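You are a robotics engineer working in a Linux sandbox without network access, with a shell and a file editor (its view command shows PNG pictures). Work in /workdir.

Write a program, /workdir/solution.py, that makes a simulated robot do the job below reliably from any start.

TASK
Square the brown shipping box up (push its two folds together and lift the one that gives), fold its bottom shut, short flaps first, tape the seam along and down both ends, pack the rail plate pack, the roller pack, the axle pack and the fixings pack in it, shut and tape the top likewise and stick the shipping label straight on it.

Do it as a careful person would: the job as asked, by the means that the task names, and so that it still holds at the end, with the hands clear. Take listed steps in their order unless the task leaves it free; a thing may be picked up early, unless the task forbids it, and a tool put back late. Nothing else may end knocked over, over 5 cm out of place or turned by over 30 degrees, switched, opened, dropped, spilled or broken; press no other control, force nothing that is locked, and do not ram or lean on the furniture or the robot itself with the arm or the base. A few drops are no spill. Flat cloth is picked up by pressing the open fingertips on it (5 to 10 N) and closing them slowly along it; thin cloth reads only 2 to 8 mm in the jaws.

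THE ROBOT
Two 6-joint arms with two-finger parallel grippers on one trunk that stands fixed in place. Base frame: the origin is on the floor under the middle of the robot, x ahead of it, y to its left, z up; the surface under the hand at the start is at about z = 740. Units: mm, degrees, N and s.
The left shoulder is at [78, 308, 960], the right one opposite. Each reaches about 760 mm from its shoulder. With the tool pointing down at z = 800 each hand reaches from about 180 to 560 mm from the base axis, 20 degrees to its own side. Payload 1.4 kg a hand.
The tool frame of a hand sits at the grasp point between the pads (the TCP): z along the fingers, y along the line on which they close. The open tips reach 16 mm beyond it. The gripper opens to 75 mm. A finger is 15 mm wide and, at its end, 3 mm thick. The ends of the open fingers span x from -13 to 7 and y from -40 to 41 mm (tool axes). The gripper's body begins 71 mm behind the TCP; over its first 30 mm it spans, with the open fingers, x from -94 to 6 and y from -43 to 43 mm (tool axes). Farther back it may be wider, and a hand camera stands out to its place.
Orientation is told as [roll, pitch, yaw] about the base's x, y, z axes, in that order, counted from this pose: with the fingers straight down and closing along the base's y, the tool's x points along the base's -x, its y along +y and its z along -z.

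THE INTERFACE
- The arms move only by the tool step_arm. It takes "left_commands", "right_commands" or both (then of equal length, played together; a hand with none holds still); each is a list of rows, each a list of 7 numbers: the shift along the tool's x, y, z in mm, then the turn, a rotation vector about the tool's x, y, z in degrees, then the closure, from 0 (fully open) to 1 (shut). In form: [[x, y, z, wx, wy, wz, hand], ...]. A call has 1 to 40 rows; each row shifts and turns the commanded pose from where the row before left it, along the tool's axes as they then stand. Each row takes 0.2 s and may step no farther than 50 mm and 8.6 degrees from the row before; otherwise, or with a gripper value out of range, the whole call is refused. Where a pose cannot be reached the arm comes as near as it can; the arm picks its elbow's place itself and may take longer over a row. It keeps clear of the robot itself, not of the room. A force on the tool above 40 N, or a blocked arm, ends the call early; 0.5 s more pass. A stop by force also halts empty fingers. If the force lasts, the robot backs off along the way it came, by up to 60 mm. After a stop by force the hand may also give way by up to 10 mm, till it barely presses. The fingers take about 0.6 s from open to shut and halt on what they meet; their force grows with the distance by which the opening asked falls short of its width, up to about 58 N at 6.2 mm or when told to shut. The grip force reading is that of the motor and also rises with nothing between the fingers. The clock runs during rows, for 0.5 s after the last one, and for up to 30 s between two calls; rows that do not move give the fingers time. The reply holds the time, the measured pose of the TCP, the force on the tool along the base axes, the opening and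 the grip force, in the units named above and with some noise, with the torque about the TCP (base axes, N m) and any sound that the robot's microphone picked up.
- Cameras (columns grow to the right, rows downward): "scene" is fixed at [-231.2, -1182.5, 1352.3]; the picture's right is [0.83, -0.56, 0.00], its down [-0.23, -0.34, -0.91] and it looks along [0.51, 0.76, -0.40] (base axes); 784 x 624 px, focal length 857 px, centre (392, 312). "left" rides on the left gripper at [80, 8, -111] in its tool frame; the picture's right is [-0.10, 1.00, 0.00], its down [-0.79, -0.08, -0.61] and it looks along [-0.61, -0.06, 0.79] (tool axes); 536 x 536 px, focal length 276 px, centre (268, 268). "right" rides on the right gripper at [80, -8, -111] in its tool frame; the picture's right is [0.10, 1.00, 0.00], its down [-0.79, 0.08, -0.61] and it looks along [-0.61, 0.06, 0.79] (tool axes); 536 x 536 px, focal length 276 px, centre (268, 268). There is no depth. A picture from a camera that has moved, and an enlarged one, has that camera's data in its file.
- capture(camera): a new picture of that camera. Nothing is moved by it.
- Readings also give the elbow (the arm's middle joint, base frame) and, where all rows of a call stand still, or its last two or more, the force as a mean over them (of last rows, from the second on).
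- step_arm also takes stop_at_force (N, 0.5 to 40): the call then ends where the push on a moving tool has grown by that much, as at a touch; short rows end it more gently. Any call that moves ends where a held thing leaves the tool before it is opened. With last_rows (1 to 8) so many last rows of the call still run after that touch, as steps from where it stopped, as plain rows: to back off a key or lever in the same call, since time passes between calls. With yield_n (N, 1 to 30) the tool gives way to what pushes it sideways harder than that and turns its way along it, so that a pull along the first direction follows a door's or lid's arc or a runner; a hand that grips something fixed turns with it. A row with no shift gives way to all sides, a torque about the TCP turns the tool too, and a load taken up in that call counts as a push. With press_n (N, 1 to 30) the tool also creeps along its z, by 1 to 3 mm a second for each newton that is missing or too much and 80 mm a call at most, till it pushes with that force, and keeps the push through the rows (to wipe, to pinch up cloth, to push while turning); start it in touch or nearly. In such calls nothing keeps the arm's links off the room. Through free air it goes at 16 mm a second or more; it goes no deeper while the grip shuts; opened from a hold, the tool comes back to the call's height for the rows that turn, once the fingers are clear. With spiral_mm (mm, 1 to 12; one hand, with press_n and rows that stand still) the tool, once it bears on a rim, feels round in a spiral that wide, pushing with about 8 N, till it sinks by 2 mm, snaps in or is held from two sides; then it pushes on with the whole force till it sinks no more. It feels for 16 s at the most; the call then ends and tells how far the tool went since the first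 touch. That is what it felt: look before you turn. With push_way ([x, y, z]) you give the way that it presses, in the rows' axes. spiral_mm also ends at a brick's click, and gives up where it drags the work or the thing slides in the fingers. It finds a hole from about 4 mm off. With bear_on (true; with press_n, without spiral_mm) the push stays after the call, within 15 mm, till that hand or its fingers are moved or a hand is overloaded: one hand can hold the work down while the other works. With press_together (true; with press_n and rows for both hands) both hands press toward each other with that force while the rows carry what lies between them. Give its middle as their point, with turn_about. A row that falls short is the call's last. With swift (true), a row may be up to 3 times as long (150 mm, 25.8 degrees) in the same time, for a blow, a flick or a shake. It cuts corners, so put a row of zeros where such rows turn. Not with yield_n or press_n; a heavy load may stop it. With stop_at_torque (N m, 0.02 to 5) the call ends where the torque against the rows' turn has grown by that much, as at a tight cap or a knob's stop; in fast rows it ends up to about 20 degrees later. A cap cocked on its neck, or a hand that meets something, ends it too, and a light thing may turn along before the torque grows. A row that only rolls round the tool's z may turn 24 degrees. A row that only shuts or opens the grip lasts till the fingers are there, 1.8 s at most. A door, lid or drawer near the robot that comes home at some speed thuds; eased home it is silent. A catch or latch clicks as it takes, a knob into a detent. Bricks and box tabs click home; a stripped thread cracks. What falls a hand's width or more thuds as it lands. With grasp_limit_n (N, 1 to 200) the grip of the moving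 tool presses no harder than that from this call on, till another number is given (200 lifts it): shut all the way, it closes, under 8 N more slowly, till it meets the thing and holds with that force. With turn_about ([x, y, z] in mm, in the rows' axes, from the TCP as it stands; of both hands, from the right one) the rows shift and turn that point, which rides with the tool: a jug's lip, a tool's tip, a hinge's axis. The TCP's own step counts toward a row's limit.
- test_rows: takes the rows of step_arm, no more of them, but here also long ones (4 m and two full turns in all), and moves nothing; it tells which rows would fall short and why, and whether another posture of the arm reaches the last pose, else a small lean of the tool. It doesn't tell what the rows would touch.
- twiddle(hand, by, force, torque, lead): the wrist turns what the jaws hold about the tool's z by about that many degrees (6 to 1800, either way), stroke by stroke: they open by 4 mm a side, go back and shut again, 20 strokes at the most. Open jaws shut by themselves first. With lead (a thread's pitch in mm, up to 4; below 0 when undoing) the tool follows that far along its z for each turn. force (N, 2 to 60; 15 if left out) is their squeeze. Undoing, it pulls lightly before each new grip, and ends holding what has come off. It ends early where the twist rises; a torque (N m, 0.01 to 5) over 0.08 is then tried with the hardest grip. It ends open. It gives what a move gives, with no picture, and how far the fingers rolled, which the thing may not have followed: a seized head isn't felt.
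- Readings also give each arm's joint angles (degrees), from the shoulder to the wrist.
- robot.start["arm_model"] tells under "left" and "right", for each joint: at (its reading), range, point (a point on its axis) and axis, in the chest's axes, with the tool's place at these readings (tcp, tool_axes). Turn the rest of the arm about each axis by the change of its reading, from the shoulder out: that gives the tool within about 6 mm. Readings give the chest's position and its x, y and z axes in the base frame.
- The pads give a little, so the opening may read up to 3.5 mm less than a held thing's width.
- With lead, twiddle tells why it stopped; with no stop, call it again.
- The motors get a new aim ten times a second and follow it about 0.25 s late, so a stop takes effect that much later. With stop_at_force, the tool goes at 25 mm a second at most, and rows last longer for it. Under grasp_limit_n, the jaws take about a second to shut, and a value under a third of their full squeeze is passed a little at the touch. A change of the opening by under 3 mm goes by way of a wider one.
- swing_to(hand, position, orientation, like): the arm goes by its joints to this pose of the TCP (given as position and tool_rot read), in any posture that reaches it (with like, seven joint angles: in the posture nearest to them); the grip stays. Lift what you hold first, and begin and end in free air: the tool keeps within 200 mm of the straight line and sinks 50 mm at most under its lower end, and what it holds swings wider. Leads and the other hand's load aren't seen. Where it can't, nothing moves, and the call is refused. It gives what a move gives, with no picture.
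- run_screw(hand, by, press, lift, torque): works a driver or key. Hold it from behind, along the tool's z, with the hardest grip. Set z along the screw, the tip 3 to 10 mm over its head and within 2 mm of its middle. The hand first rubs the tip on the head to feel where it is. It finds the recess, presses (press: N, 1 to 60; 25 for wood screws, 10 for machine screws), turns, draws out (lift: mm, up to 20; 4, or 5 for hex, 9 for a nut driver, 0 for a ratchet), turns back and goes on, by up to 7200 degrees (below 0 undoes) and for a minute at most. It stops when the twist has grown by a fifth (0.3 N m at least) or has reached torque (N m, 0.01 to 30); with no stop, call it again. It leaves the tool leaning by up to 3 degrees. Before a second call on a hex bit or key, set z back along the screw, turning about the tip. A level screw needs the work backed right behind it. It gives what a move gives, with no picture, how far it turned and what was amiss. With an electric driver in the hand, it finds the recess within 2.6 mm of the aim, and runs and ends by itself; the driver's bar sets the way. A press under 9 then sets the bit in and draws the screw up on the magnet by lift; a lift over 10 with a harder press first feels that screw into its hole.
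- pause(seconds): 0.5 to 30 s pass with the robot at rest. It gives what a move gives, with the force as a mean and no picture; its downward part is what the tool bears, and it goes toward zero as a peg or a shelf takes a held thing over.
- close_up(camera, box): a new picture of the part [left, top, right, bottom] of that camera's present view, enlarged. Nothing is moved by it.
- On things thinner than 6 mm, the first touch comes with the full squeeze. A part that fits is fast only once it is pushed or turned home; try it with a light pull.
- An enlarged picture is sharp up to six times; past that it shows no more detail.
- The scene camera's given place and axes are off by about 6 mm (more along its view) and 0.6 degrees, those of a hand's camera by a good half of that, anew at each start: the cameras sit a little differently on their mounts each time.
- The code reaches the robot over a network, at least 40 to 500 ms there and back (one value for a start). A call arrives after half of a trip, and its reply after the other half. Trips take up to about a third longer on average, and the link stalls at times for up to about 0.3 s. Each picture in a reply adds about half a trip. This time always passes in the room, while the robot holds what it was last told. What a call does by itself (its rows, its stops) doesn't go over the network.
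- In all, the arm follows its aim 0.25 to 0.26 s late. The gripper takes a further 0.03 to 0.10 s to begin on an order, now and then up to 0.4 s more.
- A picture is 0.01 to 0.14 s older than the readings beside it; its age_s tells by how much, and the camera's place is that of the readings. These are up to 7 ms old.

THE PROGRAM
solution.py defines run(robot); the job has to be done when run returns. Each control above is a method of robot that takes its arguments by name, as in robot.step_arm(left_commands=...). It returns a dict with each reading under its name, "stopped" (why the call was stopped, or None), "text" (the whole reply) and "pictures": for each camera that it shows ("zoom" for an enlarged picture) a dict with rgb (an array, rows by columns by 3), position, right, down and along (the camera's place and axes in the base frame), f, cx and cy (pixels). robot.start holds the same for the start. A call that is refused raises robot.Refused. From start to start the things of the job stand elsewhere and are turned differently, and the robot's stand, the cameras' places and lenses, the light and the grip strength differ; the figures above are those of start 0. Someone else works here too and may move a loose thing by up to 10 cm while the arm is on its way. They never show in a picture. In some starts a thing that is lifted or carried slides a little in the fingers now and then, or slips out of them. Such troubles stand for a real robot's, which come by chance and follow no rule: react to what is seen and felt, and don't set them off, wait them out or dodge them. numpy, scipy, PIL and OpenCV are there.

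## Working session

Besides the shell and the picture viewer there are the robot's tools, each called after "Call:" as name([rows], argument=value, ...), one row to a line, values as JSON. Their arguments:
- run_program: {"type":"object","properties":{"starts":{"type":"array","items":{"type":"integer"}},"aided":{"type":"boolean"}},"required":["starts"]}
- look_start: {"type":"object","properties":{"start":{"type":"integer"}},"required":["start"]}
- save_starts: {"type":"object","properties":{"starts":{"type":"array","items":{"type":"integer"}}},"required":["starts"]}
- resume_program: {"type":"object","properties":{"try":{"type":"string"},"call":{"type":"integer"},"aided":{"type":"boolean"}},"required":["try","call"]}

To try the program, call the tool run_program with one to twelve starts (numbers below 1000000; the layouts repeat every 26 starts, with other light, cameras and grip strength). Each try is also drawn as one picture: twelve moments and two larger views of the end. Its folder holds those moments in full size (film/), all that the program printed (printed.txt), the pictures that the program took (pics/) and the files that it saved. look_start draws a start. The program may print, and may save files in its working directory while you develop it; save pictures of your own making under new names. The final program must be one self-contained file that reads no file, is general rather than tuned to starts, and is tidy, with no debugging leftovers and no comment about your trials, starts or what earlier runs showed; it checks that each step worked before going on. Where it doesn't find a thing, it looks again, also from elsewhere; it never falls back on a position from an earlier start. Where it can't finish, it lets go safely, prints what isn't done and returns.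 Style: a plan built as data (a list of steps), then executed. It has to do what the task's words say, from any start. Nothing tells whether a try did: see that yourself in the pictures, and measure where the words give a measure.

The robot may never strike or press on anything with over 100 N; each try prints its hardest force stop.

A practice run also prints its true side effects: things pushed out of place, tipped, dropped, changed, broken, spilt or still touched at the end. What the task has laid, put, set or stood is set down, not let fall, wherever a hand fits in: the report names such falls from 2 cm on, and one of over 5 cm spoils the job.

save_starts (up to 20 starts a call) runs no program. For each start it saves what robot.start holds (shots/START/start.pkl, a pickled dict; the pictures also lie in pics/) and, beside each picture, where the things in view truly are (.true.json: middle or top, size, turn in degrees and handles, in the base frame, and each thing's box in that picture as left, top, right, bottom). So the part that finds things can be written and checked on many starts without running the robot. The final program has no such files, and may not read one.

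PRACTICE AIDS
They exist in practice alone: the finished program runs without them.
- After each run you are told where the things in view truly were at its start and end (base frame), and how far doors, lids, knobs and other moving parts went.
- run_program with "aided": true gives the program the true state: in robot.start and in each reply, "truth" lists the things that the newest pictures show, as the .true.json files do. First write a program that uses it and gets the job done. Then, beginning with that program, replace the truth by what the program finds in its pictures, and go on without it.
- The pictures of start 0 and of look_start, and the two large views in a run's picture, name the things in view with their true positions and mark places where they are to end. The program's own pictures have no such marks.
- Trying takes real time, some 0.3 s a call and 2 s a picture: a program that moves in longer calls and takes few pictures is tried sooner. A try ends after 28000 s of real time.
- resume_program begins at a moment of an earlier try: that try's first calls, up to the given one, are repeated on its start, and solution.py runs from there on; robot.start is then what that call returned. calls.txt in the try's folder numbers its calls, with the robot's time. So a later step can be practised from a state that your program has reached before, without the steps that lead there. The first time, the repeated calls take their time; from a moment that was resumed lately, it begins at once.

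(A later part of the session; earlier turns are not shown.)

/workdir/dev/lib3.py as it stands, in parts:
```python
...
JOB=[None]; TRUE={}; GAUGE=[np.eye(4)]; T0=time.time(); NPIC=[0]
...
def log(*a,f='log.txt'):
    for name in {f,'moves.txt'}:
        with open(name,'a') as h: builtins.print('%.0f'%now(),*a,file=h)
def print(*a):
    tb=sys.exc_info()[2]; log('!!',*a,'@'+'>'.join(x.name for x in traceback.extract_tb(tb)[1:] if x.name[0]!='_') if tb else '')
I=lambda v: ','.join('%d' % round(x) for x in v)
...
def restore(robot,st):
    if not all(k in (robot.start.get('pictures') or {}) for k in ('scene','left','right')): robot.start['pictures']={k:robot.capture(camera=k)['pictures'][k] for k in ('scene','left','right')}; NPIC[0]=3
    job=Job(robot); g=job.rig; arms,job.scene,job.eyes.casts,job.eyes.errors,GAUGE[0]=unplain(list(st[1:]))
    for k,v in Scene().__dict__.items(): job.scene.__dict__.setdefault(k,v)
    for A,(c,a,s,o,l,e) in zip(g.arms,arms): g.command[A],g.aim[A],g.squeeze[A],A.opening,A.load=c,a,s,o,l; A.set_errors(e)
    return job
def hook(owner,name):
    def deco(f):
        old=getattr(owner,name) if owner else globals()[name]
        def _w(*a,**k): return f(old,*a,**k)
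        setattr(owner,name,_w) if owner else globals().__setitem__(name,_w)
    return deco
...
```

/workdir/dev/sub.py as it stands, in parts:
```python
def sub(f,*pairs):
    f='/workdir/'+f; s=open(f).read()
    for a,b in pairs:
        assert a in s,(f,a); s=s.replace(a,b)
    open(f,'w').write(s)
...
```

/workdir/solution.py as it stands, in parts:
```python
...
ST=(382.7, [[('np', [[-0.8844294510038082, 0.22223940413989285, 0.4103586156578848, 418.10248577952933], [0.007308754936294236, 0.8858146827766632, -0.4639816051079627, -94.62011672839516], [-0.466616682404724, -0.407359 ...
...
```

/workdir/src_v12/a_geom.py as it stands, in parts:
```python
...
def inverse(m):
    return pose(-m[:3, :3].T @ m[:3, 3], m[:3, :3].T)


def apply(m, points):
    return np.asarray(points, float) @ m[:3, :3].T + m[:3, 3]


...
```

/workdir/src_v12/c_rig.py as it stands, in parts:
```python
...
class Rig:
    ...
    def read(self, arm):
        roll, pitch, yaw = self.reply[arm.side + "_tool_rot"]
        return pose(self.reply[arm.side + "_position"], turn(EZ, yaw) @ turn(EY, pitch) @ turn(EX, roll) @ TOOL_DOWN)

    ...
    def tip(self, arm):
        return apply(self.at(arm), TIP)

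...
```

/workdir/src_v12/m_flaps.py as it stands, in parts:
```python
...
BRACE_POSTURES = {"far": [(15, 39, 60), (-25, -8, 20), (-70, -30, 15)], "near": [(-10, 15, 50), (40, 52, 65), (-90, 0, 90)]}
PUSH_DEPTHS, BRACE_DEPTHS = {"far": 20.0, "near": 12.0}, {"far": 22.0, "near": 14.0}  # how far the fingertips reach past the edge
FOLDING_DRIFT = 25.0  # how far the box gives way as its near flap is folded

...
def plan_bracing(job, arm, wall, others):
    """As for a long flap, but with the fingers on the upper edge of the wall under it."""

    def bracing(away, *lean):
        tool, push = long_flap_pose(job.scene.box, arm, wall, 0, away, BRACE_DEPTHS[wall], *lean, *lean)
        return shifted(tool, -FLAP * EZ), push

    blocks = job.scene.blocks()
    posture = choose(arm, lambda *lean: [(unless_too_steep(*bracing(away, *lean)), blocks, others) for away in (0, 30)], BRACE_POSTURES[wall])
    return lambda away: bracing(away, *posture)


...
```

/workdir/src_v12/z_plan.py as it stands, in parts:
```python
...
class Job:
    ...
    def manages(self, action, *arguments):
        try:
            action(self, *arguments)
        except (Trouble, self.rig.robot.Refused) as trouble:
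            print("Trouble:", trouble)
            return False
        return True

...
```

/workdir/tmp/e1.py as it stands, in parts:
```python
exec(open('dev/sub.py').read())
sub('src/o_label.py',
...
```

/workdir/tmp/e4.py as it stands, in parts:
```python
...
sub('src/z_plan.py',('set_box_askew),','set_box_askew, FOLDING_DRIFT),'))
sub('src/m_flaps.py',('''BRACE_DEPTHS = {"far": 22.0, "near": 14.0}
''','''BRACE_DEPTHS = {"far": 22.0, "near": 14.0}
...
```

Call:
resume_program(try="078_start138", call=172, aided=true)

```text
start 138: the program ran to its end; ended at 425 s after 35 calls; force stops 0; side effects: none; picture: runs/080_start138/film.png
truly, at the start (base frame, mm): brown shipping box middle [404.0, -243.0, 742.0], turned -83.0 degrees; rail plate pack middle [313.0, 127.0, 754.0], turned 159.0 degrees; brown shipping box inside top [360.0, -248.0, 828.0], turned -83.0 degrees; roller pack middle [460.0, 74.0, 755.0], turned -85.0 degrees; axle pack middle [342.0, -18.0, 751.0], turned 143.0 degrees; fixings pack middle [447.0, 243.0, 757.0], turned 100.0 degrees; shipping label middle [559.0, 5.0, 815.0], turned -98.0 degrees; brown shipping box left bottom flap middle [311.0, -218.0, 749.0], turned to 0.0 degrees (shut 90.0, open 0.0); brown shipping box front bottom flap middle [311.0, -254.0, 742.0], turned to 0.0 degrees (shut 90.0, open 0.0); brown shipping box left wall middle [400.0, -208.0, 749.0], turned to 2.0 degrees (shut 90.0, open 0.0); brown shipping box back bottom flap middle [330.0, -422.0, 752.0], turned to 0.0 degrees (shut 90.0, open 0.0); brown shipping box left top flap middle [490.0, -198.0, 749.0], turned to 0.0 degrees (shut 90.0, open 0.0); brown shipping box front top flap middle [498.0, -232.0, 742.0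], turned to 0.0 degrees (shut 90.0, open 0.0); brown shipping box back wall middle [424.0, -412.0, 752.0], turned to 178.0 degrees (shut 90.0, open 0.0); label feeder middle [585.0, 1.0, 777.0], turned -98.0 degrees; brown shipping box right bottom flap middle [338.0, -457.0, 745.0], turned to -0.0 degrees (shut 90.0, open 0.0)
truly, at the end (base frame, mm): brown shipping box middle [330.0, -192.0, 876.0], turned -53.0 degrees; rail plate pack middle [372.0, 352.0, 754.0], turned -171.0 degrees; brown shipping box inside top [399.0, -140.0, 921.0], turned -53.0 degrees; roller pack middle [357.0, 264.0, 755.0], turned -8.0 degrees; axle pack middle [510.0, 351.0, 751.0], turned -174.0 degrees; fixings pack middle [447.0, 243.0, 757.0], turned 100.0 degrees; shipping label middle [559.0, 5.0, 815.0], turned -98.0 degrees; brown shipping box back wall middle [472.0, -93.0, 876.0], turned to 92.3 degrees (shut 90.0, open 0.0); brown shipping box front bottom flap middle [357.0, -171.0, 953.0], turned to 53.4 degrees (shut 90.0, open 0.0); brown shipping box back bottom flap middle [445.0, -114.0, 953.0], turned to 53.3 degrees (shut 90.0, open 0.0); brown shipping box left bottom flap middle [352.0, -80.0, 920.0], turned to 93.7 degrees (shut 90.0, open 0.0); brown shipping box back top flap middle [471.0, -93.0, 783.0], turned to 1.4 degrees (shut 90.0, open 0.0); brown shipping box left wall middle [328.0, -45.0, 876.0], turned to 87.7 degrees (shut 90.0, open 0.0); brown shipping box right bottom flap middle [449.0, -204.0, 920.0], turned to 93.6 degrees (shut 90.0, open 0.0); label feeder middle [585.0, 1.0, 777.0], turned -98.0 degrees; brown shipping box right wall middle [474.0, -240.0, 876.0], turned to 87.7 degrees (shut 90.0, open 0.0)
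truly, parts that move: brown shipping box left bottom flap turns from 90 (shut) to 0 (open) degrees: 0 at the start, 0 to 93.7 on the way, 93.7 at the end; brown shipping box front bottom flap turns from 90 (shut) to 0 (open) degrees: 0 at the start, -1.1 to 90.4 on the way, 53.4 at the end; brown shipping box left wall turns from 90 (shut) to 0 (open) degrees: 2 at the start, 2 to 87.7 on the way, 87.7 at the end; brown shipping box back bottom flap turns from 90 (shut) to 0 (open) degrees: 0 at the start, 0 to 53.4 on the way, 53.3 at the end; brown shipping box left top flap turns from 90 (shut) to 0 (open) degrees: 0 at the start, 0 to 0 on the way, -0 at the end; brown shipping box front top flap turns from 90 (shut) to 0 (open) degrees: 0 at the start, -1.4 to 0.8 on the way, -1.4 at the end; brown shipping box back wall turns from 90 (shut) to 0 (open) degrees: 178 at the start, 92.3 to 178 on the way, 92.3 at the end; brown shipping box right bottom flap turns from 90 (shut) to 0 (open) degrees: -0 at the start, -0 to 93.7 on the way, 93.6 at the end
```

```bash
cd /workdir && cat runs/080_start138/moves.txt | cut -c1-520
```

```text
384 == fold_long_flap near (3)
384   choose right 30 10,28,-74,24,35,21
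384   choose left 11 51,-25,-50
390 travel L -13,128,169 F-1,-1,0 | W87 b93/93/53/-1 t0/?/1/0 r90 382,-159,876,-51
391 travel R -29,-119,249 F1,0,0 
391   box 2 T1 392,-156,-52 s1 90,90,0,0 err 10,3,-1 q0.66/1.6 W87 b93/93/53/-1 t0/?/1/0
394 push_long R -30,-95,257 F-1,-2,-2 L -13,98,166 F1,1,0 | b93/93/53/0 t0/?/1/? 382,-158,877,-51
395 push_long R -28,-77,259 F0,-4,0 L -13,93,166 F0,2,0 | b93/93/53/9 t0/?/0/? 386,-157,877,-51
395 TRUTH 15,73 W87 b93/93/53/9 t0/?/0/? brown shipp:-5,-88,139 back bottom:0,52,213 front botto:-6,-80,232 left bottom:-82,-4,181 back wall:-1,85,136 right botto:76,2,181 left wall:-125,-3,138 right wall:119,0,138 back bot=53.4 front bo=9.6 left bot=93.7 back wal=92.3 front to=0.8 right bo=93.7 left wal=87.7 right wa=87.7 left top=-0.0 back top=0.1 right to=0.0
397 push_long R -28,-66,250 F0,-4,2 L -13,103,166 F1,4,1 | r94 391,-153,881,-51
398 push_long R -28,-65,249 F0,-6,3 L -13,98,167 F1,6,1 | b93/93/53/14 392,-152,881,-51
398 TRUTH 23,65 W87 b93/93/53/14 t0/?/0/? brown shipp:-5,-88,147 back bottom:-1,55,215 front botto:-5,-71,238 left bottom:-82,-1,185 back wall:-1,86,136 right botto:76,4,185 left wall:-125,-3,141 right wall:119,0,141 back bot=53.4 front bo=14.8 left bot=93.7 back wal=92.3 front to=0.8 right bo=93.7 left wal=87.7 right wa=87.7 left top=-0.0 back top=0.6 right to=0.0
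399 push_long R -28,-60,245 F0,-7,5 L -13,98,166 F-1,8,2 | b93/93/53/20 t0/?/2/? r92 394,-151,881,-51
400 push_long R -28,-53,241 F0,-6,4 L -13,97,166 F-1,6,0 | b93/93/53/30 394,-151,880,-51
400 TRUTH 37,63 W87 b93/93/53/30 t0/?/2/? brown shipp:-6,-87,145 back bottom:-1,55,214 front botto:-5,-61,232 left bottom:-82,-1,184 back wall:-1,86,136 right botto:76,4,184 left wall:-124,-2,140 right wall:119,1,141 back bot=53.3 front bo=30.5 left bot=93.7 back wal=92.3 front to=0.8 right bo=93.7 left wal=87.7 right wa=87.7 left top=-0.0 back top=2.7 right to=0.0
402 push_long R -28,-46,232 F0,-6,4 L -13,97,166 F1,6,1 | b93/93/53/42 t0/?/4/? 394,-150,879,-51
403 push_long R -28,-40,219 F1,-6,4 L -13,97,166 F-1,4,-1 | b93/93/53/55 t0/?/7/? r90 394,-150,876,-51
404 push_long R -28,-34,204 F2,-4,7 L -13,97,166 F-1,4,0 | b93/93/53/74 t?/?/7/0
404 TRUTH 78,54 W87 b93/93/53/74 t?/?/7/0 brown shipp:-6,-88,136 back bottom:-1,52,212 front botto:-6,-46,199 left bottom:-82,-2,180 back wall:0,86,136 right botto:75,1,180 left wall:-125,-2,136 right wall:118,1,136 back bot=53.3 front bo=74.4 left bot=93.7 back wal=92.3 front to=0.7 right bo=93.7 left wal=87.7 right wa=87.7 left top=-0.0 back top=7.3 right to=0.0
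406 push_long R -27,-28,190 F-1,-6,9 L -13,101,165 F0,2,0 | b93/93/53/90 t?/?/9/-1 397,-148,876,-51
407 fold_long R -26,-34,189 F-1,-2,12 L -13,99,166 F-1,0,-1 
425 fold_long R -27,-68,251 F0,1,0 L -12,126,166 F-2,-1,0 | b93/93/53/53 t?/?/1/? 401,-142,876,-53
425   box 2 T1 410,-141,-54 s1 90,90,0,53 err 9,2,-1 q0.56/1.6 W87 b93/93/53/53 t?/?/1/?
```

```bash
cd /workdir; cat > tmp/r2.py <<'E'
import sys,glob,re,math
for d in sorted(sum([glob.glob('/workdir/runs/%s*'%a) for a in sys.argv[2:]],[])):
    L=open(d+'/moves.txt').read().splitlines()
    for i,l in enumerate(L):
        if '== fold_long_flap '+sys.argv[1] in l:
            R=[];bad='';ch=''
            for m in L[i+1:]:
                if ' == ' in m: break
                k=re.search(r'push_long (\w) (\S+) F(\S+) \w (\S+) F(\S+)',m)
                if k: R.append([list(map(int,k.group(j).split(','))) for j in (2,3,4,5)])
                if '!! Tr' in m: bad='FAIL'
                if 'choose' in m: ch=m.split()[-1]
            if not R: continue
            top=186 if R[0][0][2]>200 else 103
            r0=R[0][2][1]; c=0; cum=[]
            for r in R[1:9]: c+=r[2][1]-r0; cum.append(c)
            print(d[-3:],'B' if top>150 else 'T',ch.ljust(12),'rest',r0,R[0][2][2]-top,'brace',*[r[2][1] for r in R[1:6]],'| F',*['%d/%d'%(abs(r[1][1]),abs(r[3][1])) for r in R[1:6]],'| push',*[r[0][1] for r in R[1:4]],bad)
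E
python3 tmp/r2.py near 078 | sort -k2,2 -s; python3 tmp/r2.py far 078 | sort -k2,2 -s
```

```text
130 B 33,-18,-27   rest 98 -28 brace 93 104 100 100 98 | F 4/3 4/3 6/6 8/7 10/8 | push -76 -63 -62 FAIL
130 B 33,-18,-27   rest 98 -28 brace 92 106 100 100 99 | F 4/3 4/3 6/6 8/7 10/9 | push -76 -63 -64 FAIL
130 B 33,-18,-27   rest 100 -30 brace 92 106 99 99 96 | F 4/3 3/3 7/5 7/5 8/7 | push -74 -62 -63 
131 B 35,-16,-52   rest 96 -25 brace 90 104 99 97 97 | F 4/2 5/2 7/4 9/5 10/6 | push -77 -62 -63 
133 B 33,-15,-17   rest 96 -29 brace 92 104 99 99 98 | F 5/3 4/3 6/4 7/7 9/7 | push -76 -64 -63 FAIL
133 B 38,-23,-24   rest 98 -31 brace 79 112 | F 0/0 1/0 | push -64 -46 FAIL
133 B 31,-18,-25   rest 97 -30 brace 79 113 | F 0/1 0/2 | push -65 -46 FAIL
133 B 32,-18,-27   rest 98 -29 brace 88 99 98 99 100 | F 3/2 2/1 2/0 2/0 4/0 | push -49 -28 -23 
135 B 33,-18,-27   rest 99 -29 brace 93 102 101 99 99 | F 5/4 3/4 6/7 9/6 11/7 | push -76 -64 -62 FAIL
135 B 35,-18,-24   rest 98 -28 brace 89 98 98 102 99 | F 2/2 1/3 1/0 2/1 3/0 | push -48 -30 -25 
136 B 33,-16,-17   rest 99 -28 brace 93 102 99 98 97 | F 4/1 5/4 7/4 6/6 9/6 | push -78 -67 -66 
138 B 33,-15,-17   rest 97 -27 brace 93 102 101 98 97 | F 5/2 4/6 5/4 9/7 8/9 | push -77 -63 -64 FAIL
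138 B 33,-18,-27   rest 97 -28 brace 92 102 101 97 99 | F 4/3 2/3 7/4 9/7 8/8 | push -76 -62 -62 FAIL
138 B 33,-16,-17   rest 98 -27 brace 86 98 98 99 97 | F 2/1 2/1 3/1 2/1 2/1 | push -61 -41 -33 
139 B 33,-15,-17   rest 98 -29 brace 92 106 99 99 96 | F 5/3 3/4 6/5 8/7 10/8 | push -77 -63 -65 FAIL
139 B 33,-18,-27   rest 97 -29 brace 92 103 100 98 97 | F 3/3 4/3 6/5 8/7 10/7 | push -78 -64 -64 
140 B 33,-16,-17   rest 96 -27 brace 91 104 99 98 96 | F 3/4 3/2 6/5 8/7 9/7 | push -78 -66 -65 
143 B 33,-15,-17   rest 98 -28 brace 93 101 97 96 97 | F 3/4 4/4 7/5 8/6 7/5 | push -79 -69 -67 
144 B 33,-14,-12   rest 97 -27 brace 92 104 99 97 96 | F 4/3 3/3 7/3 9/8 8/8 | push -78 -66 -65 
149 B 32,-14,-15   rest 98 -27 brace 93 104 99 97 97 | F 4/4 4/2 5/7 8/8 8/7 | push -77 -65 -64 
150 B 35,-18,-25   rest 95 -24 brace 92 104 98 97 96 | F 4/3 4/3 6/6 8/6 8/7 | push -77 -65 -66 
130 T 35,-18,-24   rest 99 -30 brace 89 99 96 96 96 | F 7/3 5/1 8/4 9/4 9/5 | push -81 -73 -73 
133 T 33,-18,-31   rest 95 -29 brace 89 97 95 96 96 | F 5/2 5/2 7/5 7/5 8/6 | push -82 -74 -71 
135 T 33,-18,-25   rest 95 -29 brace 90 97 96 96 96 | F 5/2 4/1 7/3 7/5 8/6 | push -84 -76 -71 
136 T 34,-12,-56   rest 98 -27 brace 89 98 97 96 97 | F 5/3 5/2 7/4 7/5 7/6 | push -82 -74 -72 
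138 T 32,-18,-29   rest 98 -28 brace 90 97 96 96 96 | F 5/3 6/1 7/3 8/5 8/5 | push -82 -75 -72 
139 T 33,-18,-25   rest 97 -30 brace 89 97 96 96 96 | F 5/3 5/2 7/5 7/4 8/4 | push -84 -74 -71 
140 T 33,-18,-25   rest 98 -29 brace 90 97 96 96 96 | F 6/2 6/3 7/3 7/5 8/5 | push -82 -75 -71 
143 T 37,-14,-57   rest 96 -25 brace 89 97 96 96 97 | F 4/2 3/2 6/4 6/6 7/5 | push -82 -74 -72 
144 T 32,-14,-15   rest 99 -27 brace 90 97 95 96 96 | F 4/2 5/2 6/3 7/4 7/7 | push -82 -74 -72 
149 T 37,-14,-57   rest 99 -27 brace 89 98 96 97 97 | F 5/3 4/2 7/4 8/4 8/5 | push -83 -75 -72 
150 T 33,-18,-25   rest 92 -29 brace 89 97 96 96 96 | F 5/3 8/3 8/4 9/7 9/8 | push -82 -73 -72 
130 B 0,53,-90     rest -90 -17 brace -88 -90 -90 -90 -90 | F 3/4 5/3 5/6 5/8 5/7 | push 82 77 74 
131 B 0,52,-90     rest -93 -18 brace -91 -90 -90 -90 -90 | F 4/2 4/3 7/5 7/5 7/7 | push 80 77 72 
133 B 0,53,-90     rest -89 -13 brace -88 -91 -90 -90 -91 | F 3/5 5/4 6/5 7/6 8/5 | push 82 78 74 
135 B 0,53,-90     rest -91 -18 brace -89 -90 -90 -90 -90 | F 4/2 5/3 6/5 8/7 6/6 | push 83 79 75 
136 B 31,61,55     rest -91 -19 brace -89 -91 -91 -90 -90 | F 4/2 4/5 5/6 6/6 8/6 | push 84 80 77 
138 B 0,53,-90     rest -90 -15 brace -89 -90 -91 -90 -91 | F 4/4 5/4 6/4 7/7 7/6 | push 82 79 74 
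139 B 0,52,-90     rest -93 -18 brace -90 -90 -90 -90 -90 | F 4/2 4/3 7/5 6/6 6/6 | push 80 77 72 
140 B 0,53,-90     rest -93 -19 brace -91 -90 -90 -90 -90 | F 5/3 5/3 7/8 6/6 5/7 | push 80 77 73 
143 B 7,57,-88     rest -93 -17 brace -91 -91 -90 -91 -91 | F 4/3 3/5 6/5 7/6 7/7 | push 82 79 74 
144 B 4,55,-90     rest -91 -16 brace -89 -90 -91 -90 -90 | F 4/3 6/4 6/6 7/7 7/7 | push 83 78 75 
149 B 6,55,-90     rest -92 -16 brace -90 -91 -90 -90 -90 | F 4/3 5/4 4/5 7/6 8/7 | push 82 79 75 
150 B 0,53,-90     rest -93 -19 brace -91 -90 -90 -90 -90 | F 5/3 4/3 6/6 7/6 5/6 | push 80 77 74 
130 T 50,62,38     rest -89 -21 brace -89 -91 -91 -91 -91 | F 3/2 5/1 7/4 7/6 8/6 | push 83 79 74 
133 T 41,52,60     rest -89 -8 brace -88 -91 -90 -91 -90 | F 3/4 4/4 6/7 7/7 7/8 | push 83 78 74 
135 T 50,61,42     rest -93 -20 brace -90 -91 -91 -90 -91 | F 4/1 6/2 6/4 7/5 7/4 | push 82 80 75 
136 T 50,60,45     rest -96 -21 brace -89 -91 -90 -91 -90 | F 5/3 4/4 6/5 7/5 8/6 | push 84 80 76 
138 T 50,62,38     rest -89 -21 brace -89 -91 -91 -91 -91 | F 4/2 5/4 7/6 6/7 7/8 | push 83 79 76 
139 T 46,57,48     rest -95 -20 brace -90 -91 -90 -91 -91 | F 4/3 5/3 6/6 7/5 7/7 | push 82 78 75 FAIL
139 T 46,57,48     rest -92 -22 brace -89 -91 -91 | F 1/1 1/1 0/0 | push 39 32 29 
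140 T 50,59,46     rest -91 -22 brace -88 -91 -91 -91 -91 | F 5/3 5/3 6/4 7/6 7/5 | push 82 77 73 
143 T 49,55,59     rest -97 -9 brace -90 -91 -91 -91 -91 | F 7/2 5/2 6/3 6/6 6/6 | push 82 79 74 
144 T 50,63,38     rest -91 -20 brace -89 -91 -91 -91 -91 | F 5/1 4/3 6/3 8/4 7/6 | push 84 78 75 
149 T 50,62,43     rest -93 -24 brace -89 -91 -90 -90 -91 | F 5/1 6/1 6/3 6/5 7/7 | push 82 77 74 
150 T 50,65,37     rest -90 -20 brace -89 -91 -91 -91 -91 | F 5/4 6/5 8/5 8/6 5/6 | push 82 77 74 
```

```bash
cd /workdir && python3 - <<'E'
exec(open('dev/sub.py').read())
sub('src/m_flaps.py',
('''PUSH_DEPTHS, BRACE_DEPTHS = {"far": 20.0, "near": 12.0}, {"far": 22.0, "near": 14.0}  # how far the fingertips reach past the edge
''','''PUSH_DEPTHS, BRACE_DEPTHS = {"far": 20.0, "near": 16.0}, {"far": 22.0, "near": 14.0}  # how far the fingertips reach past the edge
BRACE_SLACKS = {"far": 8.0, "near": 0.0}  # how much slimmer than their outline the fingers are where they meet a wall
'''),
('return lambda away: bracing(away, *posture)','return lambda away: bracing(away - BRACE_SLACKS[wall] * (away == 0), *posture)'))
E
cat > tmp/e.py <<'E'
@hook(None,'on_flap')
def _h(old,rig,box,arm,name):
    r=old(rig,box,arm,name); job=JOB[0]; N[0]=N[0]+1
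    F=inverse(GAUGE[0]@box.frame)
    log('TRUTH',I(r),*['%s:%s'%(k[:5],I(apply(F,TRUE[k]['centre']))) for k in TRUE if k in ('back wall','brown shipping box')])
    return r
N=[0]
def run(robot):
    job=restore(robot,ST); job.scene.box.upper['far']=53.
    job.manages(fold_long_flap,'near')
E
dev/exp.sh 078_start138 383 < tmp/e.py
```

```text
builtcall [['171', '382.7', 's'], ['172', '382.8', 's']]
```

Call:
resume_program(try="078_start138", call=172, aided=true)

```text
start 138: the program ran to its end; ended at 416 s after 30 calls; force stops 0; side effects: order back is still touched; order front bottom is still touched; picture: runs/081_start138/film.png
truly, at the start (base frame, mm): brown shipping box middle [404.0, -243.0, 742.0], turned -83.0 degrees; rail plate pack middle [313.0, 127.0, 754.0], turned 159.0 degrees; brown shipping box inside top [360.0, -248.0, 828.0], turned -83.0 degrees; roller pack middle [460.0, 74.0, 755.0], turned -85.0 degrees; axle pack middle [342.0, -18.0, 751.0], turned 143.0 degrees; fixings pack middle [447.0, 243.0, 757.0], turned 100.0 degrees; shipping label middle [559.0, 5.0, 815.0], turned -98.0 degrees; brown shipping box left bottom flap middle [311.0, -218.0, 749.0], turned to 0.0 degrees (shut 90.0, open 0.0); brown shipping box front bottom flap middle [311.0, -254.0, 742.0], turned to 0.0 degrees (shut 90.0, open 0.0); brown shipping box left wall middle [400.0, -208.0, 749.0], turned to 2.0 degrees (shut 90.0, open 0.0); brown shipping box back bottom flap middle [330.0, -422.0, 752.0], turned to 0.0 degrees (shut 90.0, open 0.0); brown shipping box left top flap middle [490.0, -198.0, 749.0], turned to 0.0 degrees (shut 90.0, open 0.0); brown shipping box front top flap middle [498.0, -232.0, 742.0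], turned to 0.0 degrees (shut 90.0, open 0.0); brown shipping box back wall middle [424.0, -412.0, 752.0], turned to 178.0 degrees (shut 90.0, open 0.0); label feeder middle [585.0, 1.0, 777.0], turned -98.0 degrees; brown shipping box right bottom flap middle [338.0, -457.0, 745.0], turned to -0.0 degrees (shut 90.0, open 0.0)
truly, at the end (base frame, mm): brown shipping box middle [311.0, -201.0, 907.0], turned -54.0 degrees; rail plate pack middle [372.0, 352.0, 754.0], turned -171.0 degrees; brown shipping box inside top [387.0, -146.0, 934.0], turned -54.0 degrees; roller pack middle [357.0, 264.0, 755.0], turned -8.0 degrees; axle pack middle [510.0, 351.0, 751.0], turned -174.0 degrees; fixings pack middle [447.0, 243.0, 757.0], turned 100.0 degrees; shipping label middle [559.0, 5.0, 815.0], turned -98.0 degrees; brown shipping box front bottom flap middle [327.0, -190.0, 999.0], turned to 1.6 degrees (shut 90.0, open 0.0); brown shipping box back wall middle [453.0, -106.0, 874.0], turned to 92.3 degrees (shut 90.0, open 0.0); brown shipping box back bottom flap middle [437.0, -117.0, 956.0], turned to 52.9 degrees (shut 90.0, open 0.0); brown shipping box left bottom flap middle [341.0, -86.0, 934.0], turned to 93.7 degrees (shut 90.0, open 0.0); brown shipping box back top flap middle [437.0, -117.0, 782.0], turned to 1.1 degrees (shut 90.0, open 0.0); brown shipping box right bottom flap middle [436.0, -211.0, 934.0], turned to 93.7 degrees (shut 90.0, open 0.0); brown shipping box left wall middle [310.0, -55.0, 891.0], turned to 87.7 degrees (shut 90.0, open 0.0); brown shipping box right wall middle [454.0, -252.0, 891.0], turned to 87.7 degrees (shut 90.0, open 0.0); brown shipping box left top flap middle [296.0, -65.0, 802.0], turned to -0.0 degrees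 (shut 90.0, open 0.0)
truly, parts that move: brown shipping box left bottom flap turns from 90 (shut) to 0 (open) degrees: 0 at the start, 0 to 93.7 on the way, 93.7 at the end; brown shipping box front bottom flap turns from 90 (shut) to 0 (open) degrees: 0 at the start, -1.1 to 14.1 on the way, 1.6 at the end; brown shipping box left wall turns from 90 (shut) to 0 (open) degrees: 2 at the start, 2 to 87.7 on the way, 87.7 at the end; brown shipping box back bottom flap turns from 90 (shut) to 0 (open) degrees: 0 at the start, 0 to 53.4 on the way, 52.9 at the end; brown shipping box left top flap turns from 90 (shut) to 0 (open) degrees: 0 at the start, 0 to 0 on the way, -0 at the end; brown shipping box front top flap turns from 90 (shut) to 0 (open) degrees: 0 at the start, 0 to 0.8 on the way, 0.8 at the end; brown shipping box back wall turns from 90 (shut) to 0 (open) degrees: 178 at the start, 92.3 to 178 on the way, 92.3 at the end; brown shipping box right bottom flap turns from 90 (shut) to 0 (open) degrees: -0 at the start, -0 to 93.7 on the way, 93.7 at the end
```

```bash
cd /workdir && cat runs/081_start138/moves.txt | cut -c1-220
```

```text
384 == fold_long_flap near (3)
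384   choose right 30 9,27,-74,24,35,21
384   choose left 29 33,-18,-23
389 travel L -17,128,166 F3,0,0 | W87 b93/93/53/-1 t0/?/1/0 r90 382,-159,876,-51
391 travel R -28,-119,249 F0,-1,-1 
391   box 2 T1 392,-155,-52 s1 90,90,54,0 err 10,4,-1 q0.96/1.6 W87 b93/93/53/-1 t0/?/1/0
393 push_long R -29,-96,253 F-1,-2,-2 L -16,90,159 F1,0,0 | b93/93/53/0 t0/?/1/?
395 push_long R -30,-80,255 F0,-4,2 L -16,88,159 F3,4,0 | b93/93/53/11 t0/?/0/? 382,-159,878,-51
395 TRUTH 10,69 brown:-6,-97,139 back :-2,77,136
396 push_long R -31,-72,248 F2,-1,1 L -17,93,159 F0,3,-2 | b93/93/53/4 t?/?/0/0 380,-154,896,-54
396 TRUTH 14,62 brown:-14,-97,174 back :-3,72,136
397 push_long R -30,-72,246 F0,-7,2 L -19,90,155 F-5,5,-3 | b93/93/53/7 t?/?/1/0 382,-154,893,-53
397 TRUTH 18,61 brown:-12,-96,173 back :-4,73,133
398 push_long R -30,-71,244 F1,-8,5 L -19,90,155 F0,8,-2 | b93/93/53/9 t?/?/3/0 384,-152,892,-52
398 TRUTH 19,59 brown:-12,-96,171 back :-4,73,132
399 push_long R -30,-72,244 F-1,-10,4 L -19,89,155 F-4,7,-1 | t0/?/3/0 r102
399 TRUTH 20,59 brown:-12,-95,171 back :-4,74,132
400 push_long R -30,-71,244 F0,-9,5 L -20,88,155 F1,11,-1 | r104
400 TRUTH 21,59 brown:-12,-94,171 back :-4,75,132
401 push_long R -30,-70,244 F-1,-12,5 L -20,88,155 F2,13,-1 | b93/93/53/10
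401 TRUTH 22,59 brown:-12,-93,171 back :-4,75,132
402 push_long R -30,-68,243 F-1,-13,5 L -20,88,155 F1,13,0 | b93/93/53/11 t?/?/3/0 384,-152,891,-52
402 TRUTH 24,60 brown:-12,-93,171 back :-4,76,132
403 push_long R -29,-67,242 F-1,-14,7 L -20,88,155 F-1,14,-3 | b93/93/53/13
403 TRUTH 25,59 brown:-12,-92,170 back :-4,77,132
404 push_long R -30,-66,242 F-1,-14,9 L -20,89,155 F-1,15,-2 | t?/?/4/0
404 TRUTH 25,58 brown:-12,-92,169 back :-4,77,132
405 push_long R -30,-66,242 F0,-14,8 L -20,89,155 F-1,14,-2 
405 TRUTH 25,58 brown:-12,-92,169 back :-4,77,132
406 push_long R -30,-66,242 F0,-13,8 L -20,89,155 F-1,14,-1 
406 TRUTH 25,58 brown:-12,-92,169 back :-4,77,132
407 push_long R -29,-66,242 F-1,-14,7 L -20,89,155 F-2,14,-2 
407 TRUTH 26,58 brown:-12,-92,169 back :-4,78,132
408 push_long R -29,-66,241 F0,-14,8 L -20,89,155 F-1,14,-2 | b93/93/53/14 384,-152,890,-52
408 TRUTH 26,58 brown:-12,-92,169 back :-4,78,132
408 push_long R -29,-66,241 F0,-14,8 L -19,89,156 F1,15,-2 
408 TRUTH 26,58 brown:-12,-91,169 back :-5,78,132
410 push_long R -29,-66,241 F0,-13,8 L -19,89,155 F-1,14,-2 
410 TRUTH 26,58 brown:-12,-92,169 back :-4,78,132
410 push_long R -29,-66,241 F0,-14,9 L -19,89,155 F-1,14,-2 
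410 TRUTH 26,58 brown:-12,-92,169 back :-4,78,132
412 push_long R -29,-66,241 F1,-15,8 L -19,89,155 F0,14,-1 
412 TRUTH 26,58 brown:-12,-91,169 back :-4,78,132
412 push_long R -29,-66,241 F0,-13,8 L -19,89,155 F-2,14,-2 
412 TRUTH 26,58 brown:-12,-91,169 back :-4,78,132
414 push_long R -29,-66,241 F1,-14,8 L -19,89,155 F-2,14,-2 
414 TRUTH 26,58 brown:-12,-91,169 back :-4,78,132
416 push_long R -30,-68,284 F-2,-3,-2 L -16,93,156 F1,1,0 | b93/93/52/1 t0/?/1/? r100 382,-154,891,-54
416 !! Trouble: the near flap does not fold @fold_long_flap>push_long_flap
```

```bash
cd /workdir && python3 - <<'E'
exec(open('dev/sub.py').read())
sub('src/m_flaps.py',
('''{"far": 20.0, "near": 16.0}, {"far": 22.0, "near": 14.0}''','''{"far": 20.0, "near": 20.0}, {"far": 8.0, "near": 14.0}'''),
('{"far": 8.0, "near": 0.0}','{"far": 0.0, "near": 0.0}'))
E
dev/exp.sh 078_start138 383 < tmp/e.py
```

```text
builtcall [['171', '382.7', 's'], ['172', '382.8', 's']]
```

Call:
resume_program(try="078_start138", call=172, aided=true)

```text
start 138: the program ran to its end; ended at 423 s after 25 calls; force stops 0; side effects: none; picture: runs/082_start138/film.png
truly, at the start (base frame, mm): brown shipping box middle [404.0, -243.0, 742.0], turned -83.0 degrees; rail plate pack middle [313.0, 127.0, 754.0], turned 159.0 degrees; brown shipping box inside top [360.0, -248.0, 828.0], turned -83.0 degrees; roller pack middle [460.0, 74.0, 755.0], turned -85.0 degrees; axle pack middle [342.0, -18.0, 751.0], turned 143.0 degrees; fixings pack middle [447.0, 243.0, 757.0], turned 100.0 degrees; shipping label middle [559.0, 5.0, 815.0], turned -98.0 degrees; brown shipping box left bottom flap middle [311.0, -218.0, 749.0], turned to 0.0 degrees (shut 90.0, open 0.0); brown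 shipping box front bottom flap middle [311.0, -254.0, 742.0], turned to 0.0 degrees (shut 90.0, open 0.0); brown shipping box left wall middle [400.0, -208.0, 749.0], turned to 2.0 degrees (shut 90.0, open 0.0); brown shipping box back bottom flap middle [330.0, -422.0, 752.0], turned to 0.0 degrees (shut 90.0, open 0.0); brown shipping box left top flap middle [490.0, -198.0, 749.0], turned to 0.0 degrees (shut 90.0, open 0.0); brown shipping box front top flap middle [498.0, -232.0, 742.0], turned to 0.0 degrees (shut 90.0, open 0.0); brown shipping box back wall middle [424.0, -412.0, 752.0], turned to 178.0 degrees (shut 90.0, open 0.0); label feeder middle [585.0, 1.0, 777.0], turned -98.0 degrees; brown shipping box right bottom flap middle [338.0, -457.0, 745.0], turned to -0.0 degrees (shut 90.0, open 0.0)
truly, at the end (base frame, mm): brown shipping box middle [331.0, -190.0, 876.0], turned -53.0 degrees; rail plate pack middle [372.0, 352.0, 754.0], turned -171.0 degrees; roller pack middle [357.0, 264.0, 755.0], turned -8.0 degrees; axle pack middle [510.0, 351.0, 751.0], turned -174.0 degrees; fixings pack middle [447.0, 243.0, 757.0], turned 100.0 degrees; shipping label middle [559.0, 5.0, 815.0], turned -98.0 degrees; brown shipping box front bottom flap middle [359.0, -169.0, 953.0], turned to 53.4 degrees (shut 90.0, open 0.0); brown shipping box back wall middle [474.0, -92.0, 876.0], turned to 92.2 degrees (shut 90.0, open 0.0); brown shipping box back bottom flap middle [446.0, -112.0, 953.0], turned to 53.3 degrees (shut 90.0, open 0.0); brown shipping box left bottom flap middle [354.0, -78.0, 920.0], turned to 93.6 degrees (shut 90.0, open 0.0); brown shipping box back top flap middle [473.0, -92.0, 783.0], turned to 1.6 degrees (shut 90.0,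 open 0.0); brown shipping box right bottom flap middle [451.0, -203.0, 921.0], turned to 93.6 degrees (shut 90.0, open 0.0); brown shipping box left wall middle [330.0, -43.0, 876.0], turned to 87.8 degrees (shut 90.0, open 0.0); brown shipping box right wall middle [475.0, -239.0, 876.0], turned to 87.8 degrees (shut 90.0, open 0.0); label feeder middle [585.0, 1.0, 777.0], turned -98.0 degrees; brown shipping box left top flap middle [330.0, -43.0, 787.0], turned to -0.0 degrees (shut 90.0, open 0.0)
truly, parts that move: brown shipping box left bottom flap turns from 90 (shut) to 0 (open) degrees: 0 at the start, 0 to 93.7 on the way, 93.6 at the end; brown shipping box front bottom flap turns from 90 (shut) to 0 (open) degrees: 0 at the start, -1.1 to 90.4 on the way, 53.4 at the end; brown shipping box left wall turns from 90 (shut) to 0 (open) degrees: 2 at the start, 2 to 87.9 on the way, 87.8 at the end; brown shipping box back bottom flap turns from 90 (shut) to 0 (open) degrees: 0 at the start, 0 to 53.4 on the way, 53.3 at the end; brown shipping box left top flap turns from 90 (shut) to 0 (open) degrees: 0 at the start, 0 to 0 on the way, -0 at the end; brown shipping box front top flap turns from 90 (shut) to 0 (open) degrees: 0 at the start, -3.8 to 0.8 on the way, -3.8 at the end; brown shipping box back wall turns from 90 (shut) to 0 (open) degrees: 178 at the start, 92.1 to 178 on the way, 92.2 at the end; brown shipping box right bottom flap turns from 90 (shut) to 0 (open) degrees: -0 at the start, -0 to 93.7 on the way, 93.6 at the end
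```

```bash
cd /workdir && cat runs/082_start138/moves.txt | cut -c1-220
```

```text
384 == fold_long_flap near (3)
384   choose right 30 9,27,-74,24,35,21
384   choose left 29 35,-14,-28
389 travel L -16,128,181 F-2,-2,0 | W87 b93/93/53/-1 t0/?/1/0 r90 382,-159,876,-51
390 travel R -28,-118,249 F1,0,0 
390   box 2 T1 392,-156,-52 s1 90,90,54,0 err 10,3,-1 q0.96/1.6 W87 b93/93/53/-1 t0/?/1/0
392 push_long R -30,-96,249 F0,-1,-1 L -14,98,178 F0,0,-1 | b93/93/53/0 t0/?/1/?
394 push_long R -30,-80,250 F0,-4,0 L -14,93,178 F2,3,0 | b93/93/53/8 t0/?/0/? 386,-156,877,-51
394 TRUTH 15,65 brown:-6,-88,138 back :0,86,136
395 push_long R -30,-69,243 F0,-5,2 L -15,103,178 F0,3,-1 | b93/93/53/9 r92 390,-152,879,-52
395 TRUTH 17,58 brown:-7,-89,143 back :-1,84,136
396 push_long R -30,-71,240 F0,-7,3 L -15,97,178 F-1,6,0 | b93/93/53/14 t0/?/2/? 390,-152,878,-52
396 TRUTH 22,55 brown:-7,-88,140 back :-1,85,136
397 push_long R -31,-68,237 F0,-8,2 L -15,97,178 F0,6,0 | b93/93/53/18 t0/?/3/? r90 390,-151,877,-52
397 TRUTH 26,53 brown:-8,-87,138 back :-1,87,136
398 push_long R -31,-63,235 F0,-8,3 L -15,97,178 F-1,5,-1 | b93/93/53/23 t0/?/4/? 391,-151,877,-52
398 TRUTH 32,54 brown:-8,-87,138 back :-1,87,136
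399 push_long R -30,-59,232 F-1,-8,4 L -15,97,179 F1,7,0 | b93/93/53/29 390,-150,876,-52
399 TRUTH 38,53 brown:-9,-86,136 back :-1,87,136
400 push_long R -30,-54,228 F-1,-7,4 L -15,97,179 F0,6,1 | b93/93/53/36 391,-151,876,-52
400 TRUTH 44,52 brown:-8,-87,136 back :-1,87,136
401 push_long R -30,-49,224 F0,-6,5 L -15,97,178 F-2,5,-2 | b93/93/53/44 t?/?/4/0 390,-151,876,-52
401 TRUTH 52,52 brown:-8,-87,136 back :-1,87,136
402 push_long R -29,-42,216 F-1,-7,5 L -15,97,178 F0,6,0 | b93/93/53/57
402 TRUTH 63,52 brown:-8,-87,136 back :-1,87,136
403 push_long R -29,-37,201 F0,-3,6 L -15,98,178 F1,4,2 | b93/93/53/75
403 TRUTH 80,50 brown:-8,-88,136 back :-1,86,136
404 push_long R -28,-31,189 F0,-5,11 L -14,103,177 F-1,0,-1 | b93/93/53/90 t0/?/7/-2 r90 394,-148,876,-52
404 TRUTH 95,48 brown:-8,-89,136 back :-1,84,136
405 fold_long R -28,-35,189 F-1,-4,13 L -15,101,177 F-4,-1,-1 | t0/?/9/-3 396,-146,876,-52
423 fold_long R -28,-69,251 F0,0,0 L -15,127,179 F-2,-1,0 | b93/93/53/53 t0/?/1/? 402,-141,876,-54
423   box 2 T1 412,-140,-54 s1 90,90,53,53 err 9,1,-1 q0.73/1.6 W87 b93/93/53/53 t0/?/1/?
```

```bash
cd /workdir && for d in runs/078* runs/072*; do grep -h "fold_long L" $d/moves.txt | awk '{split($4,a,","); split($5,f,","); if (f[3]>6) printf "%s(%s) ", a[3], f[3]}'; done; echo; for d in runs/078* runs/072*; do grep -h "fold_long R" $d/moves.txt | awk '{split($4,a,","); split($5,f,","); if (f[3]>6) printf "%s(%s) ", a[3], f[3]}'; done; echo; python3 tmp/r2.py near 072 | sort -k2,2 -s | grep " B "
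```

```text
191(11) 106(11) 192(13) 191(11) 107(12) 190(10) 106(11) 191(10) 107(11) 190(10) 107(11) 190(12) 105(10) 106(11) 191(11) 107(10) 190(8) 106(11) 190(9) 106(10) 190(11) 107(11) 191(9) 107(10) 190(12) 106(9) 188(9) 105(11) 192(10) 108(10) 190(9) 107(11) 190(11) 106(10) 191(11) 107(11) 190(10) 107(10) 191(10) 107(11) 193(8) 191(12) 107(12) 190(9) 106(10) 191(10) 
188(11) 105(11) 187(11) 188(10) 104(7) 187(9) 104(8) 187(11) 104(9) 189(11) 106(10) 187(12) 104(11) 187(13) 104(11) 187(10) 104(7) 187(12) 104(11) 187(11) 104(11) 188(11) 104(11) 190(12) 107(12) 188(12) 104(12) 190(12) 107(16) 187(9) 103(12) 188(12) 104(12) 187(11) 103(12) 188(11) 104(12) 187(12) 104(10) 187(11) 187(13) 104(12) 189(11) 105(14) 188(10) 
106 B 33,-18,-25   rest 96 -27 brace 92 101 97 98 97 | F 3/3 3/4 6/6 7/6 9/8 | push -81 -71 -71 
108 B 39,-22,-24   rest 96 -29 brace 91 103 97 100 100 | F 5/3 4/2 5/6 6/6 9/6 | push -81 -67 -68 FAIL
108 B 33,-18,-27   rest 96 -29 brace 91 102 99 99 98 | F 4/3 3/3 6/5 8/7 10/8 | push -80 -66 -66 FAIL
108 B 32,-18,-25   rest 96 -23 brace 91 106 98 97 97 | F 4/3 3/4 6/6 9/7 9/8 | push -78 -66 -68 
111 B 34,-18,-27   rest 98 -29 brace 93 100 98 99 96 | F 5/2 4/4 5/6 8/8 9/8 | push -80 -71 -70 FAIL
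111 B 33,-18,-27   rest 99 -26 brace 89 99 100 100 | F 2/1 2/0 1/2 4/1 | push -48 -34 -31 
115 B 41,-18,-11   rest 96 -28 brace 92 107 99 96 97 | F 4/4 4/3 6/4 9/6 9/7 | push -76 -65 -66 
120 B 33,-15,-17   rest 97 -27 brace 92 103 98 101 97 | F 5/3 3/2 7/5 10/7 9/9 | push -79 -67 -67 FAIL
120 B 32,-14,-15   rest 98 -29 brace 88 104 98 99 97 | F 3/2 2/3 6/4 7/5 8/6 | push -76 -63 -63 
121 B 49,-19,-70   rest 95 -27 brace 91 104 98 98 96 | F 4/1 2/4 6/7 9/7 9/8 | push -79 -67 -68 
122 B 32,-14,-15   rest 96 -32 brace 92 103 97 97 96 | F 4/4 4/4 6/5 8/6 8/6 | push -78 -68 -67 
124 B 33,-16,-17   rest 96 -27 brace 93 103 97 100 97 | F 4/2 4/5 6/5 7/6 9/9 | push -80 -69 -70 
125 B 34,-14,-11   rest 99 -26 brace 92 101 96 100 97 | F 3/3 4/4 7/4 6/7 9/8 | push -80 -70 -70 
127 B 33,-16,-17   rest 96 -28 brace 90 104 97 99 98 | F 4/2 3/3 7/3 9/6 10/8 | push -80 -67 -69 FAIL
127 B 33,-18,-25   rest 96 -23 brace 90 104 97 98 96 | F 5/2 4/2 8/5 8/7 9/8 | push -81 -68 -69 
142 B 34,-12,-56   rest 97 -24 brace 92 104 98 97 97 | F 5/3 4/4 7/5 9/7 8/7 | push -80 -69 -70 
145 B 38,-18,-12   rest 97 -30 brace 93 103 98 100 98 | F 5/3 4/4 7/4 10/9 9/10 | push -80 -68 -68 FAIL
145 B 41,-22,-22   rest 98 -27 brace 87 99 97 96 96 | F 3/1 3/2 7/1 4/2 3/2 | push -75 -57 -51 
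```

```bash
cd /workdir; python3 - <<'E'
exec(open('dev/sub.py').read())
sub('src/m_flaps.py',
('''PUSH_DEPTHS, BRACE_DEPTHS = {"far": 20.0, "near": 20.0}, {"far": 8.0, "near": 14.0}  # how far the fingertips reach past the edge
BRACE_SLACKS = {"far": 0.0, "near": 0.0}  # how much slimmer than their outline the fingers are where they meet a wall
''','''# How far the fingertips reach past an edge; braced lower down, the empty box would tip.
PUSH_DEPTHS, BRACE_DEPTHS = {"far": 20.0, "near": 18.0}, {"far": 8.0, "near": 14.0}
BRACE_SLACKS = {"far": 7.0, "near": 0.0}  # how much slimmer than their outline the fingertips are where they meet each wall
'''))
E
dev/exp.sh 078_start138 383 < tmp/e.py
```

```text
builtcall [['171', '382.7', 's'], ['172', '382.8', 's']]
```

Call:
resume_program(try="078_start138", call=172, aided=true)

```text
start 138: the program ran to its end; ended at 422 s after 23 calls; force stops 0; side effects: none; picture: runs/083_start138/film.png
truly, at the start (base frame, mm): brown shipping box middle [404.0, -243.0, 742.0], turned -83.0 degrees; rail plate pack middle [313.0, 127.0, 754.0], turned 159.0 degrees; brown shipping box inside top [360.0, -248.0, 828.0], turned -83.0 degrees; roller pack middle [460.0, 74.0, 755.0], turned -85.0 degrees; axle pack middle [342.0, -18.0, 751.0], turned 143.0 degrees; fixings pack middle [447.0, 243.0, 757.0], turned 100.0 degrees; shipping label middle [559.0, 5.0, 815.0], turned -98.0 degrees; brown shipping box left bottom flap middle [311.0, -218.0, 749.0], turned to 0.0 degrees (shut 90.0, open 0.0); brown shipping box front bottom flap middle [311.0, -254.0, 742.0], turned to 0.0 degrees (shut 90.0, open 0.0); brown shipping box left wall middle [400.0, -208.0, 749.0], turned to 2.0 degrees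 (shut 90.0, open 0.0); brown shipping box back bottom flap middle [330.0, -422.0, 752.0], turned to 0.0 degrees (shut 90.0, open 0.0); brown shipping box left top flap middle [490.0, -198.0, 749.0], turned to 0.0 degrees (shut 90.0, open 0.0); brown shipping box front top flap middle [498.0, -232.0, 742.0], turned to 0.0 degrees (shut 90.0, open 0.0); brown shipping box back wall middle [424.0, -412.0, 752.0], turned to 178.0 degrees (shut 90.0, open 0.0); label feeder middle [585.0, 1.0, 777.0], turned -98.0 degrees; brown shipping box right bottom flap middle [338.0, -457.0, 745.0], turned to -0.0 degrees (shut 90.0, open 0.0)
truly, at the end (base frame, mm): brown shipping box middle [321.0, -199.0, 876.0], turned -52.0 degrees; rail plate pack middle [372.0, 352.0, 754.0], turned -171.0 degrees; brown shipping box inside top [389.0, -146.0, 921.0], turned -52.0 degrees; roller pack middle [357.0, 264.0, 755.0], turned -8.0 degrees; axle pack middle [510.0, 351.0, 751.0], turned -174.0 degrees; fixings pack middle [447.0, 243.0, 757.0], turned 100.0 degrees; shipping label middle [559.0, 5.0, 815.0], turned -98.0 degrees; brown shipping box front bottom flap middle [348.0, -178.0, 953.0], turned to 53.4 degrees (shut 90.0, open 0.0); brown shipping box back wall middle [462.0, -98.0, 876.0], turned to 92.3 degrees (shut 90.0, open 0.0); brown shipping box back bottom flap middle [435.0, -119.0, 953.0], turned to 53.3 degrees (shut 90.0, open 0.0); brown shipping box left bottom flap middle [342.0, -87.0, 920.0], turned to 93.6 degrees (shut 90.0, open 0.0); brown shipping box right bottom flap middle [441.0, -210.0, 920.0], turned to 93.6 degrees (shut 90.0, open 0.0); brown shipping box back top flap middle [461.0, -98.0, 783.0], turned to 2.1 degrees (shut 90.0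, open 0.0); brown shipping box left wall middle [317.0, -52.0, 876.0], turned to 87.7 degrees (shut 90.0, open 0.0); label feeder middle [585.0, 1.0, 777.0], turned -98.0 degrees; brown shipping box right wall middle [467.0, -244.0, 876.0], turned to 87.7 degrees (shut 90.0, open 0.0)
truly, parts that move: brown shipping box left bottom flap turns from 90 (shut) to 0 (open) degrees: 0 at the start, 0 to 93.7 on the way, 93.6 at the end; brown shipping box front bottom flap turns from 90 (shut) to 0 (open) degrees: 0 at the start, -1.1 to 90.4 on the way, 53.4 at the end; brown shipping box left wall turns from 90 (shut) to 0 (open) degrees: 2 at the start, 2 to 87.8 on the way, 87.7 at the end; brown shipping box back bottom flap turns from 90 (shut) to 0 (open) degrees: 0 at the start, 0 to 53.4 on the way, 53.3 at the end; brown shipping box left top flap turns from 90 (shut) to 0 (open) degrees: 0 at the start, 0 to 0 on the way, -0 at the end; brown shipping box front top flap turns from 90 (shut) to 0 (open) degrees: 0 at the start, -1.3 to 0.8 on the way, -1.3 at the end; brown shipping box back wall turns from 90 (shut) to 0 (open) degrees: 178 at the start, 92.2 to 178 on the way, 92.3 at the end; brown shipping box right bottom flap turns from 90 (shut) to 0 (open) degrees: -0 at the start, -0 to 93.7 on the way, 93.6 at the end
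```

```bash
cd /workdir && cat runs/083_start138/moves.txt | cut -c1-220
```

```text
384 == fold_long_flap near (3)
384   choose right 30 9,27,-74,24,35,21
384   choose left 29 35,-14,-28
389 travel L -16,128,180 F-2,-2,0 | W87 b93/93/53/-1 t0/?/1/0 r90 382,-159,876,-51
390 travel R -29,-118,249 F-2,-2,-3 
390   box 2 T1 392,-155,-52 s1 90,90,54,0 err 10,4,-1 q0.96/1.6 W87 b93/93/53/-1 t0/?/1/0
393 push_long R -30,-96,251 F-1,-1,-2 L -16,90,173 F1,1,0 | b93/93/53/0 t0/?/1/?
394 push_long R -30,-81,252 F0,-5,2 L -16,89,173 F-1,2,-2 | b93/93/53/10 t0/?/0/? 382,-158,877,-51
394 TRUTH 10,66 brown:-7,-96,138 back :-1,78,136
395 push_long R -31,-74,247 F-2,-6,3 L -16,94,173 F-6,3,-1 | b93/93/53/12 r92 385,-156,879,-51
395 TRUTH 13,61 brown:-7,-95,142 back :-2,78,136
396 push_long R -31,-72,246 F0,-6,2 L -16,89,174 F4,8,0 | b93/93/53/17
396 TRUTH 19,61 brown:-7,-95,142 back :-2,79,136
397 push_long R -31,-67,243 F0,-8,3 L -16,90,174 F1,6,-2 | b93/93/53/23 t0/?/2/? 386,-155,878,-51
397 TRUTH 24,59 brown:-7,-95,141 back :-3,79,136
398 push_long R -30,-60,238 F-1,-8,3 L -16,89,174 F0,7,-2 | b93/93/53/32
398 TRUTH 33,58 brown:-7,-94,140 back :-3,79,136
399 push_long R -29,-55,230 F1,-6,5 L -17,90,174 F0,6,-2 | b93/93/53/41 r90 387,-155,876,-51
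399 TRUTH 42,53 brown:-5,-93,136 back :-2,80,136
400 push_long R -29,-46,221 F0,-6,5 L -17,90,174 F-1,6,-2 | b93/93/53/54 t?/?/2/0
400 TRUTH 55,52 brown:-5,-93,136 back :-3,80,136
401 push_long R -30,-40,209 F0,-6,5 L -17,91,173 F-2,3,0 | b93/93/53/69 387,-154,876,-51
401 TRUTH 71,50 brown:-5,-94,136 back :-3,79,136
402 push_long R -26,-28,191 F-2,-3,4 L -17,93,173 F1,2,-1 | b93/93/53/89 t?/?/4/0 389,-153,876,-51
402 TRUTH 92,54 brown:-5,-95,136 back :-2,78,136
403 fold_long R -26,-31,189 F1,-1,12 L -17,93,174 F-2,-1,0 | b93/93/53/90 t?/?/4/-1
421 fold_long R -28,-69,251 F1,0,-1 L -14,127,179 F-1,0,-1 | b93/93/53/53 t?/?/2/? 392,-148,876,-52
421   box 2 T1 401,-147,-53 s1 90,90,53,53 err 9,1,-1 q0.71/1.6 W87 b93/93/53/53 t?/?/2/?
```

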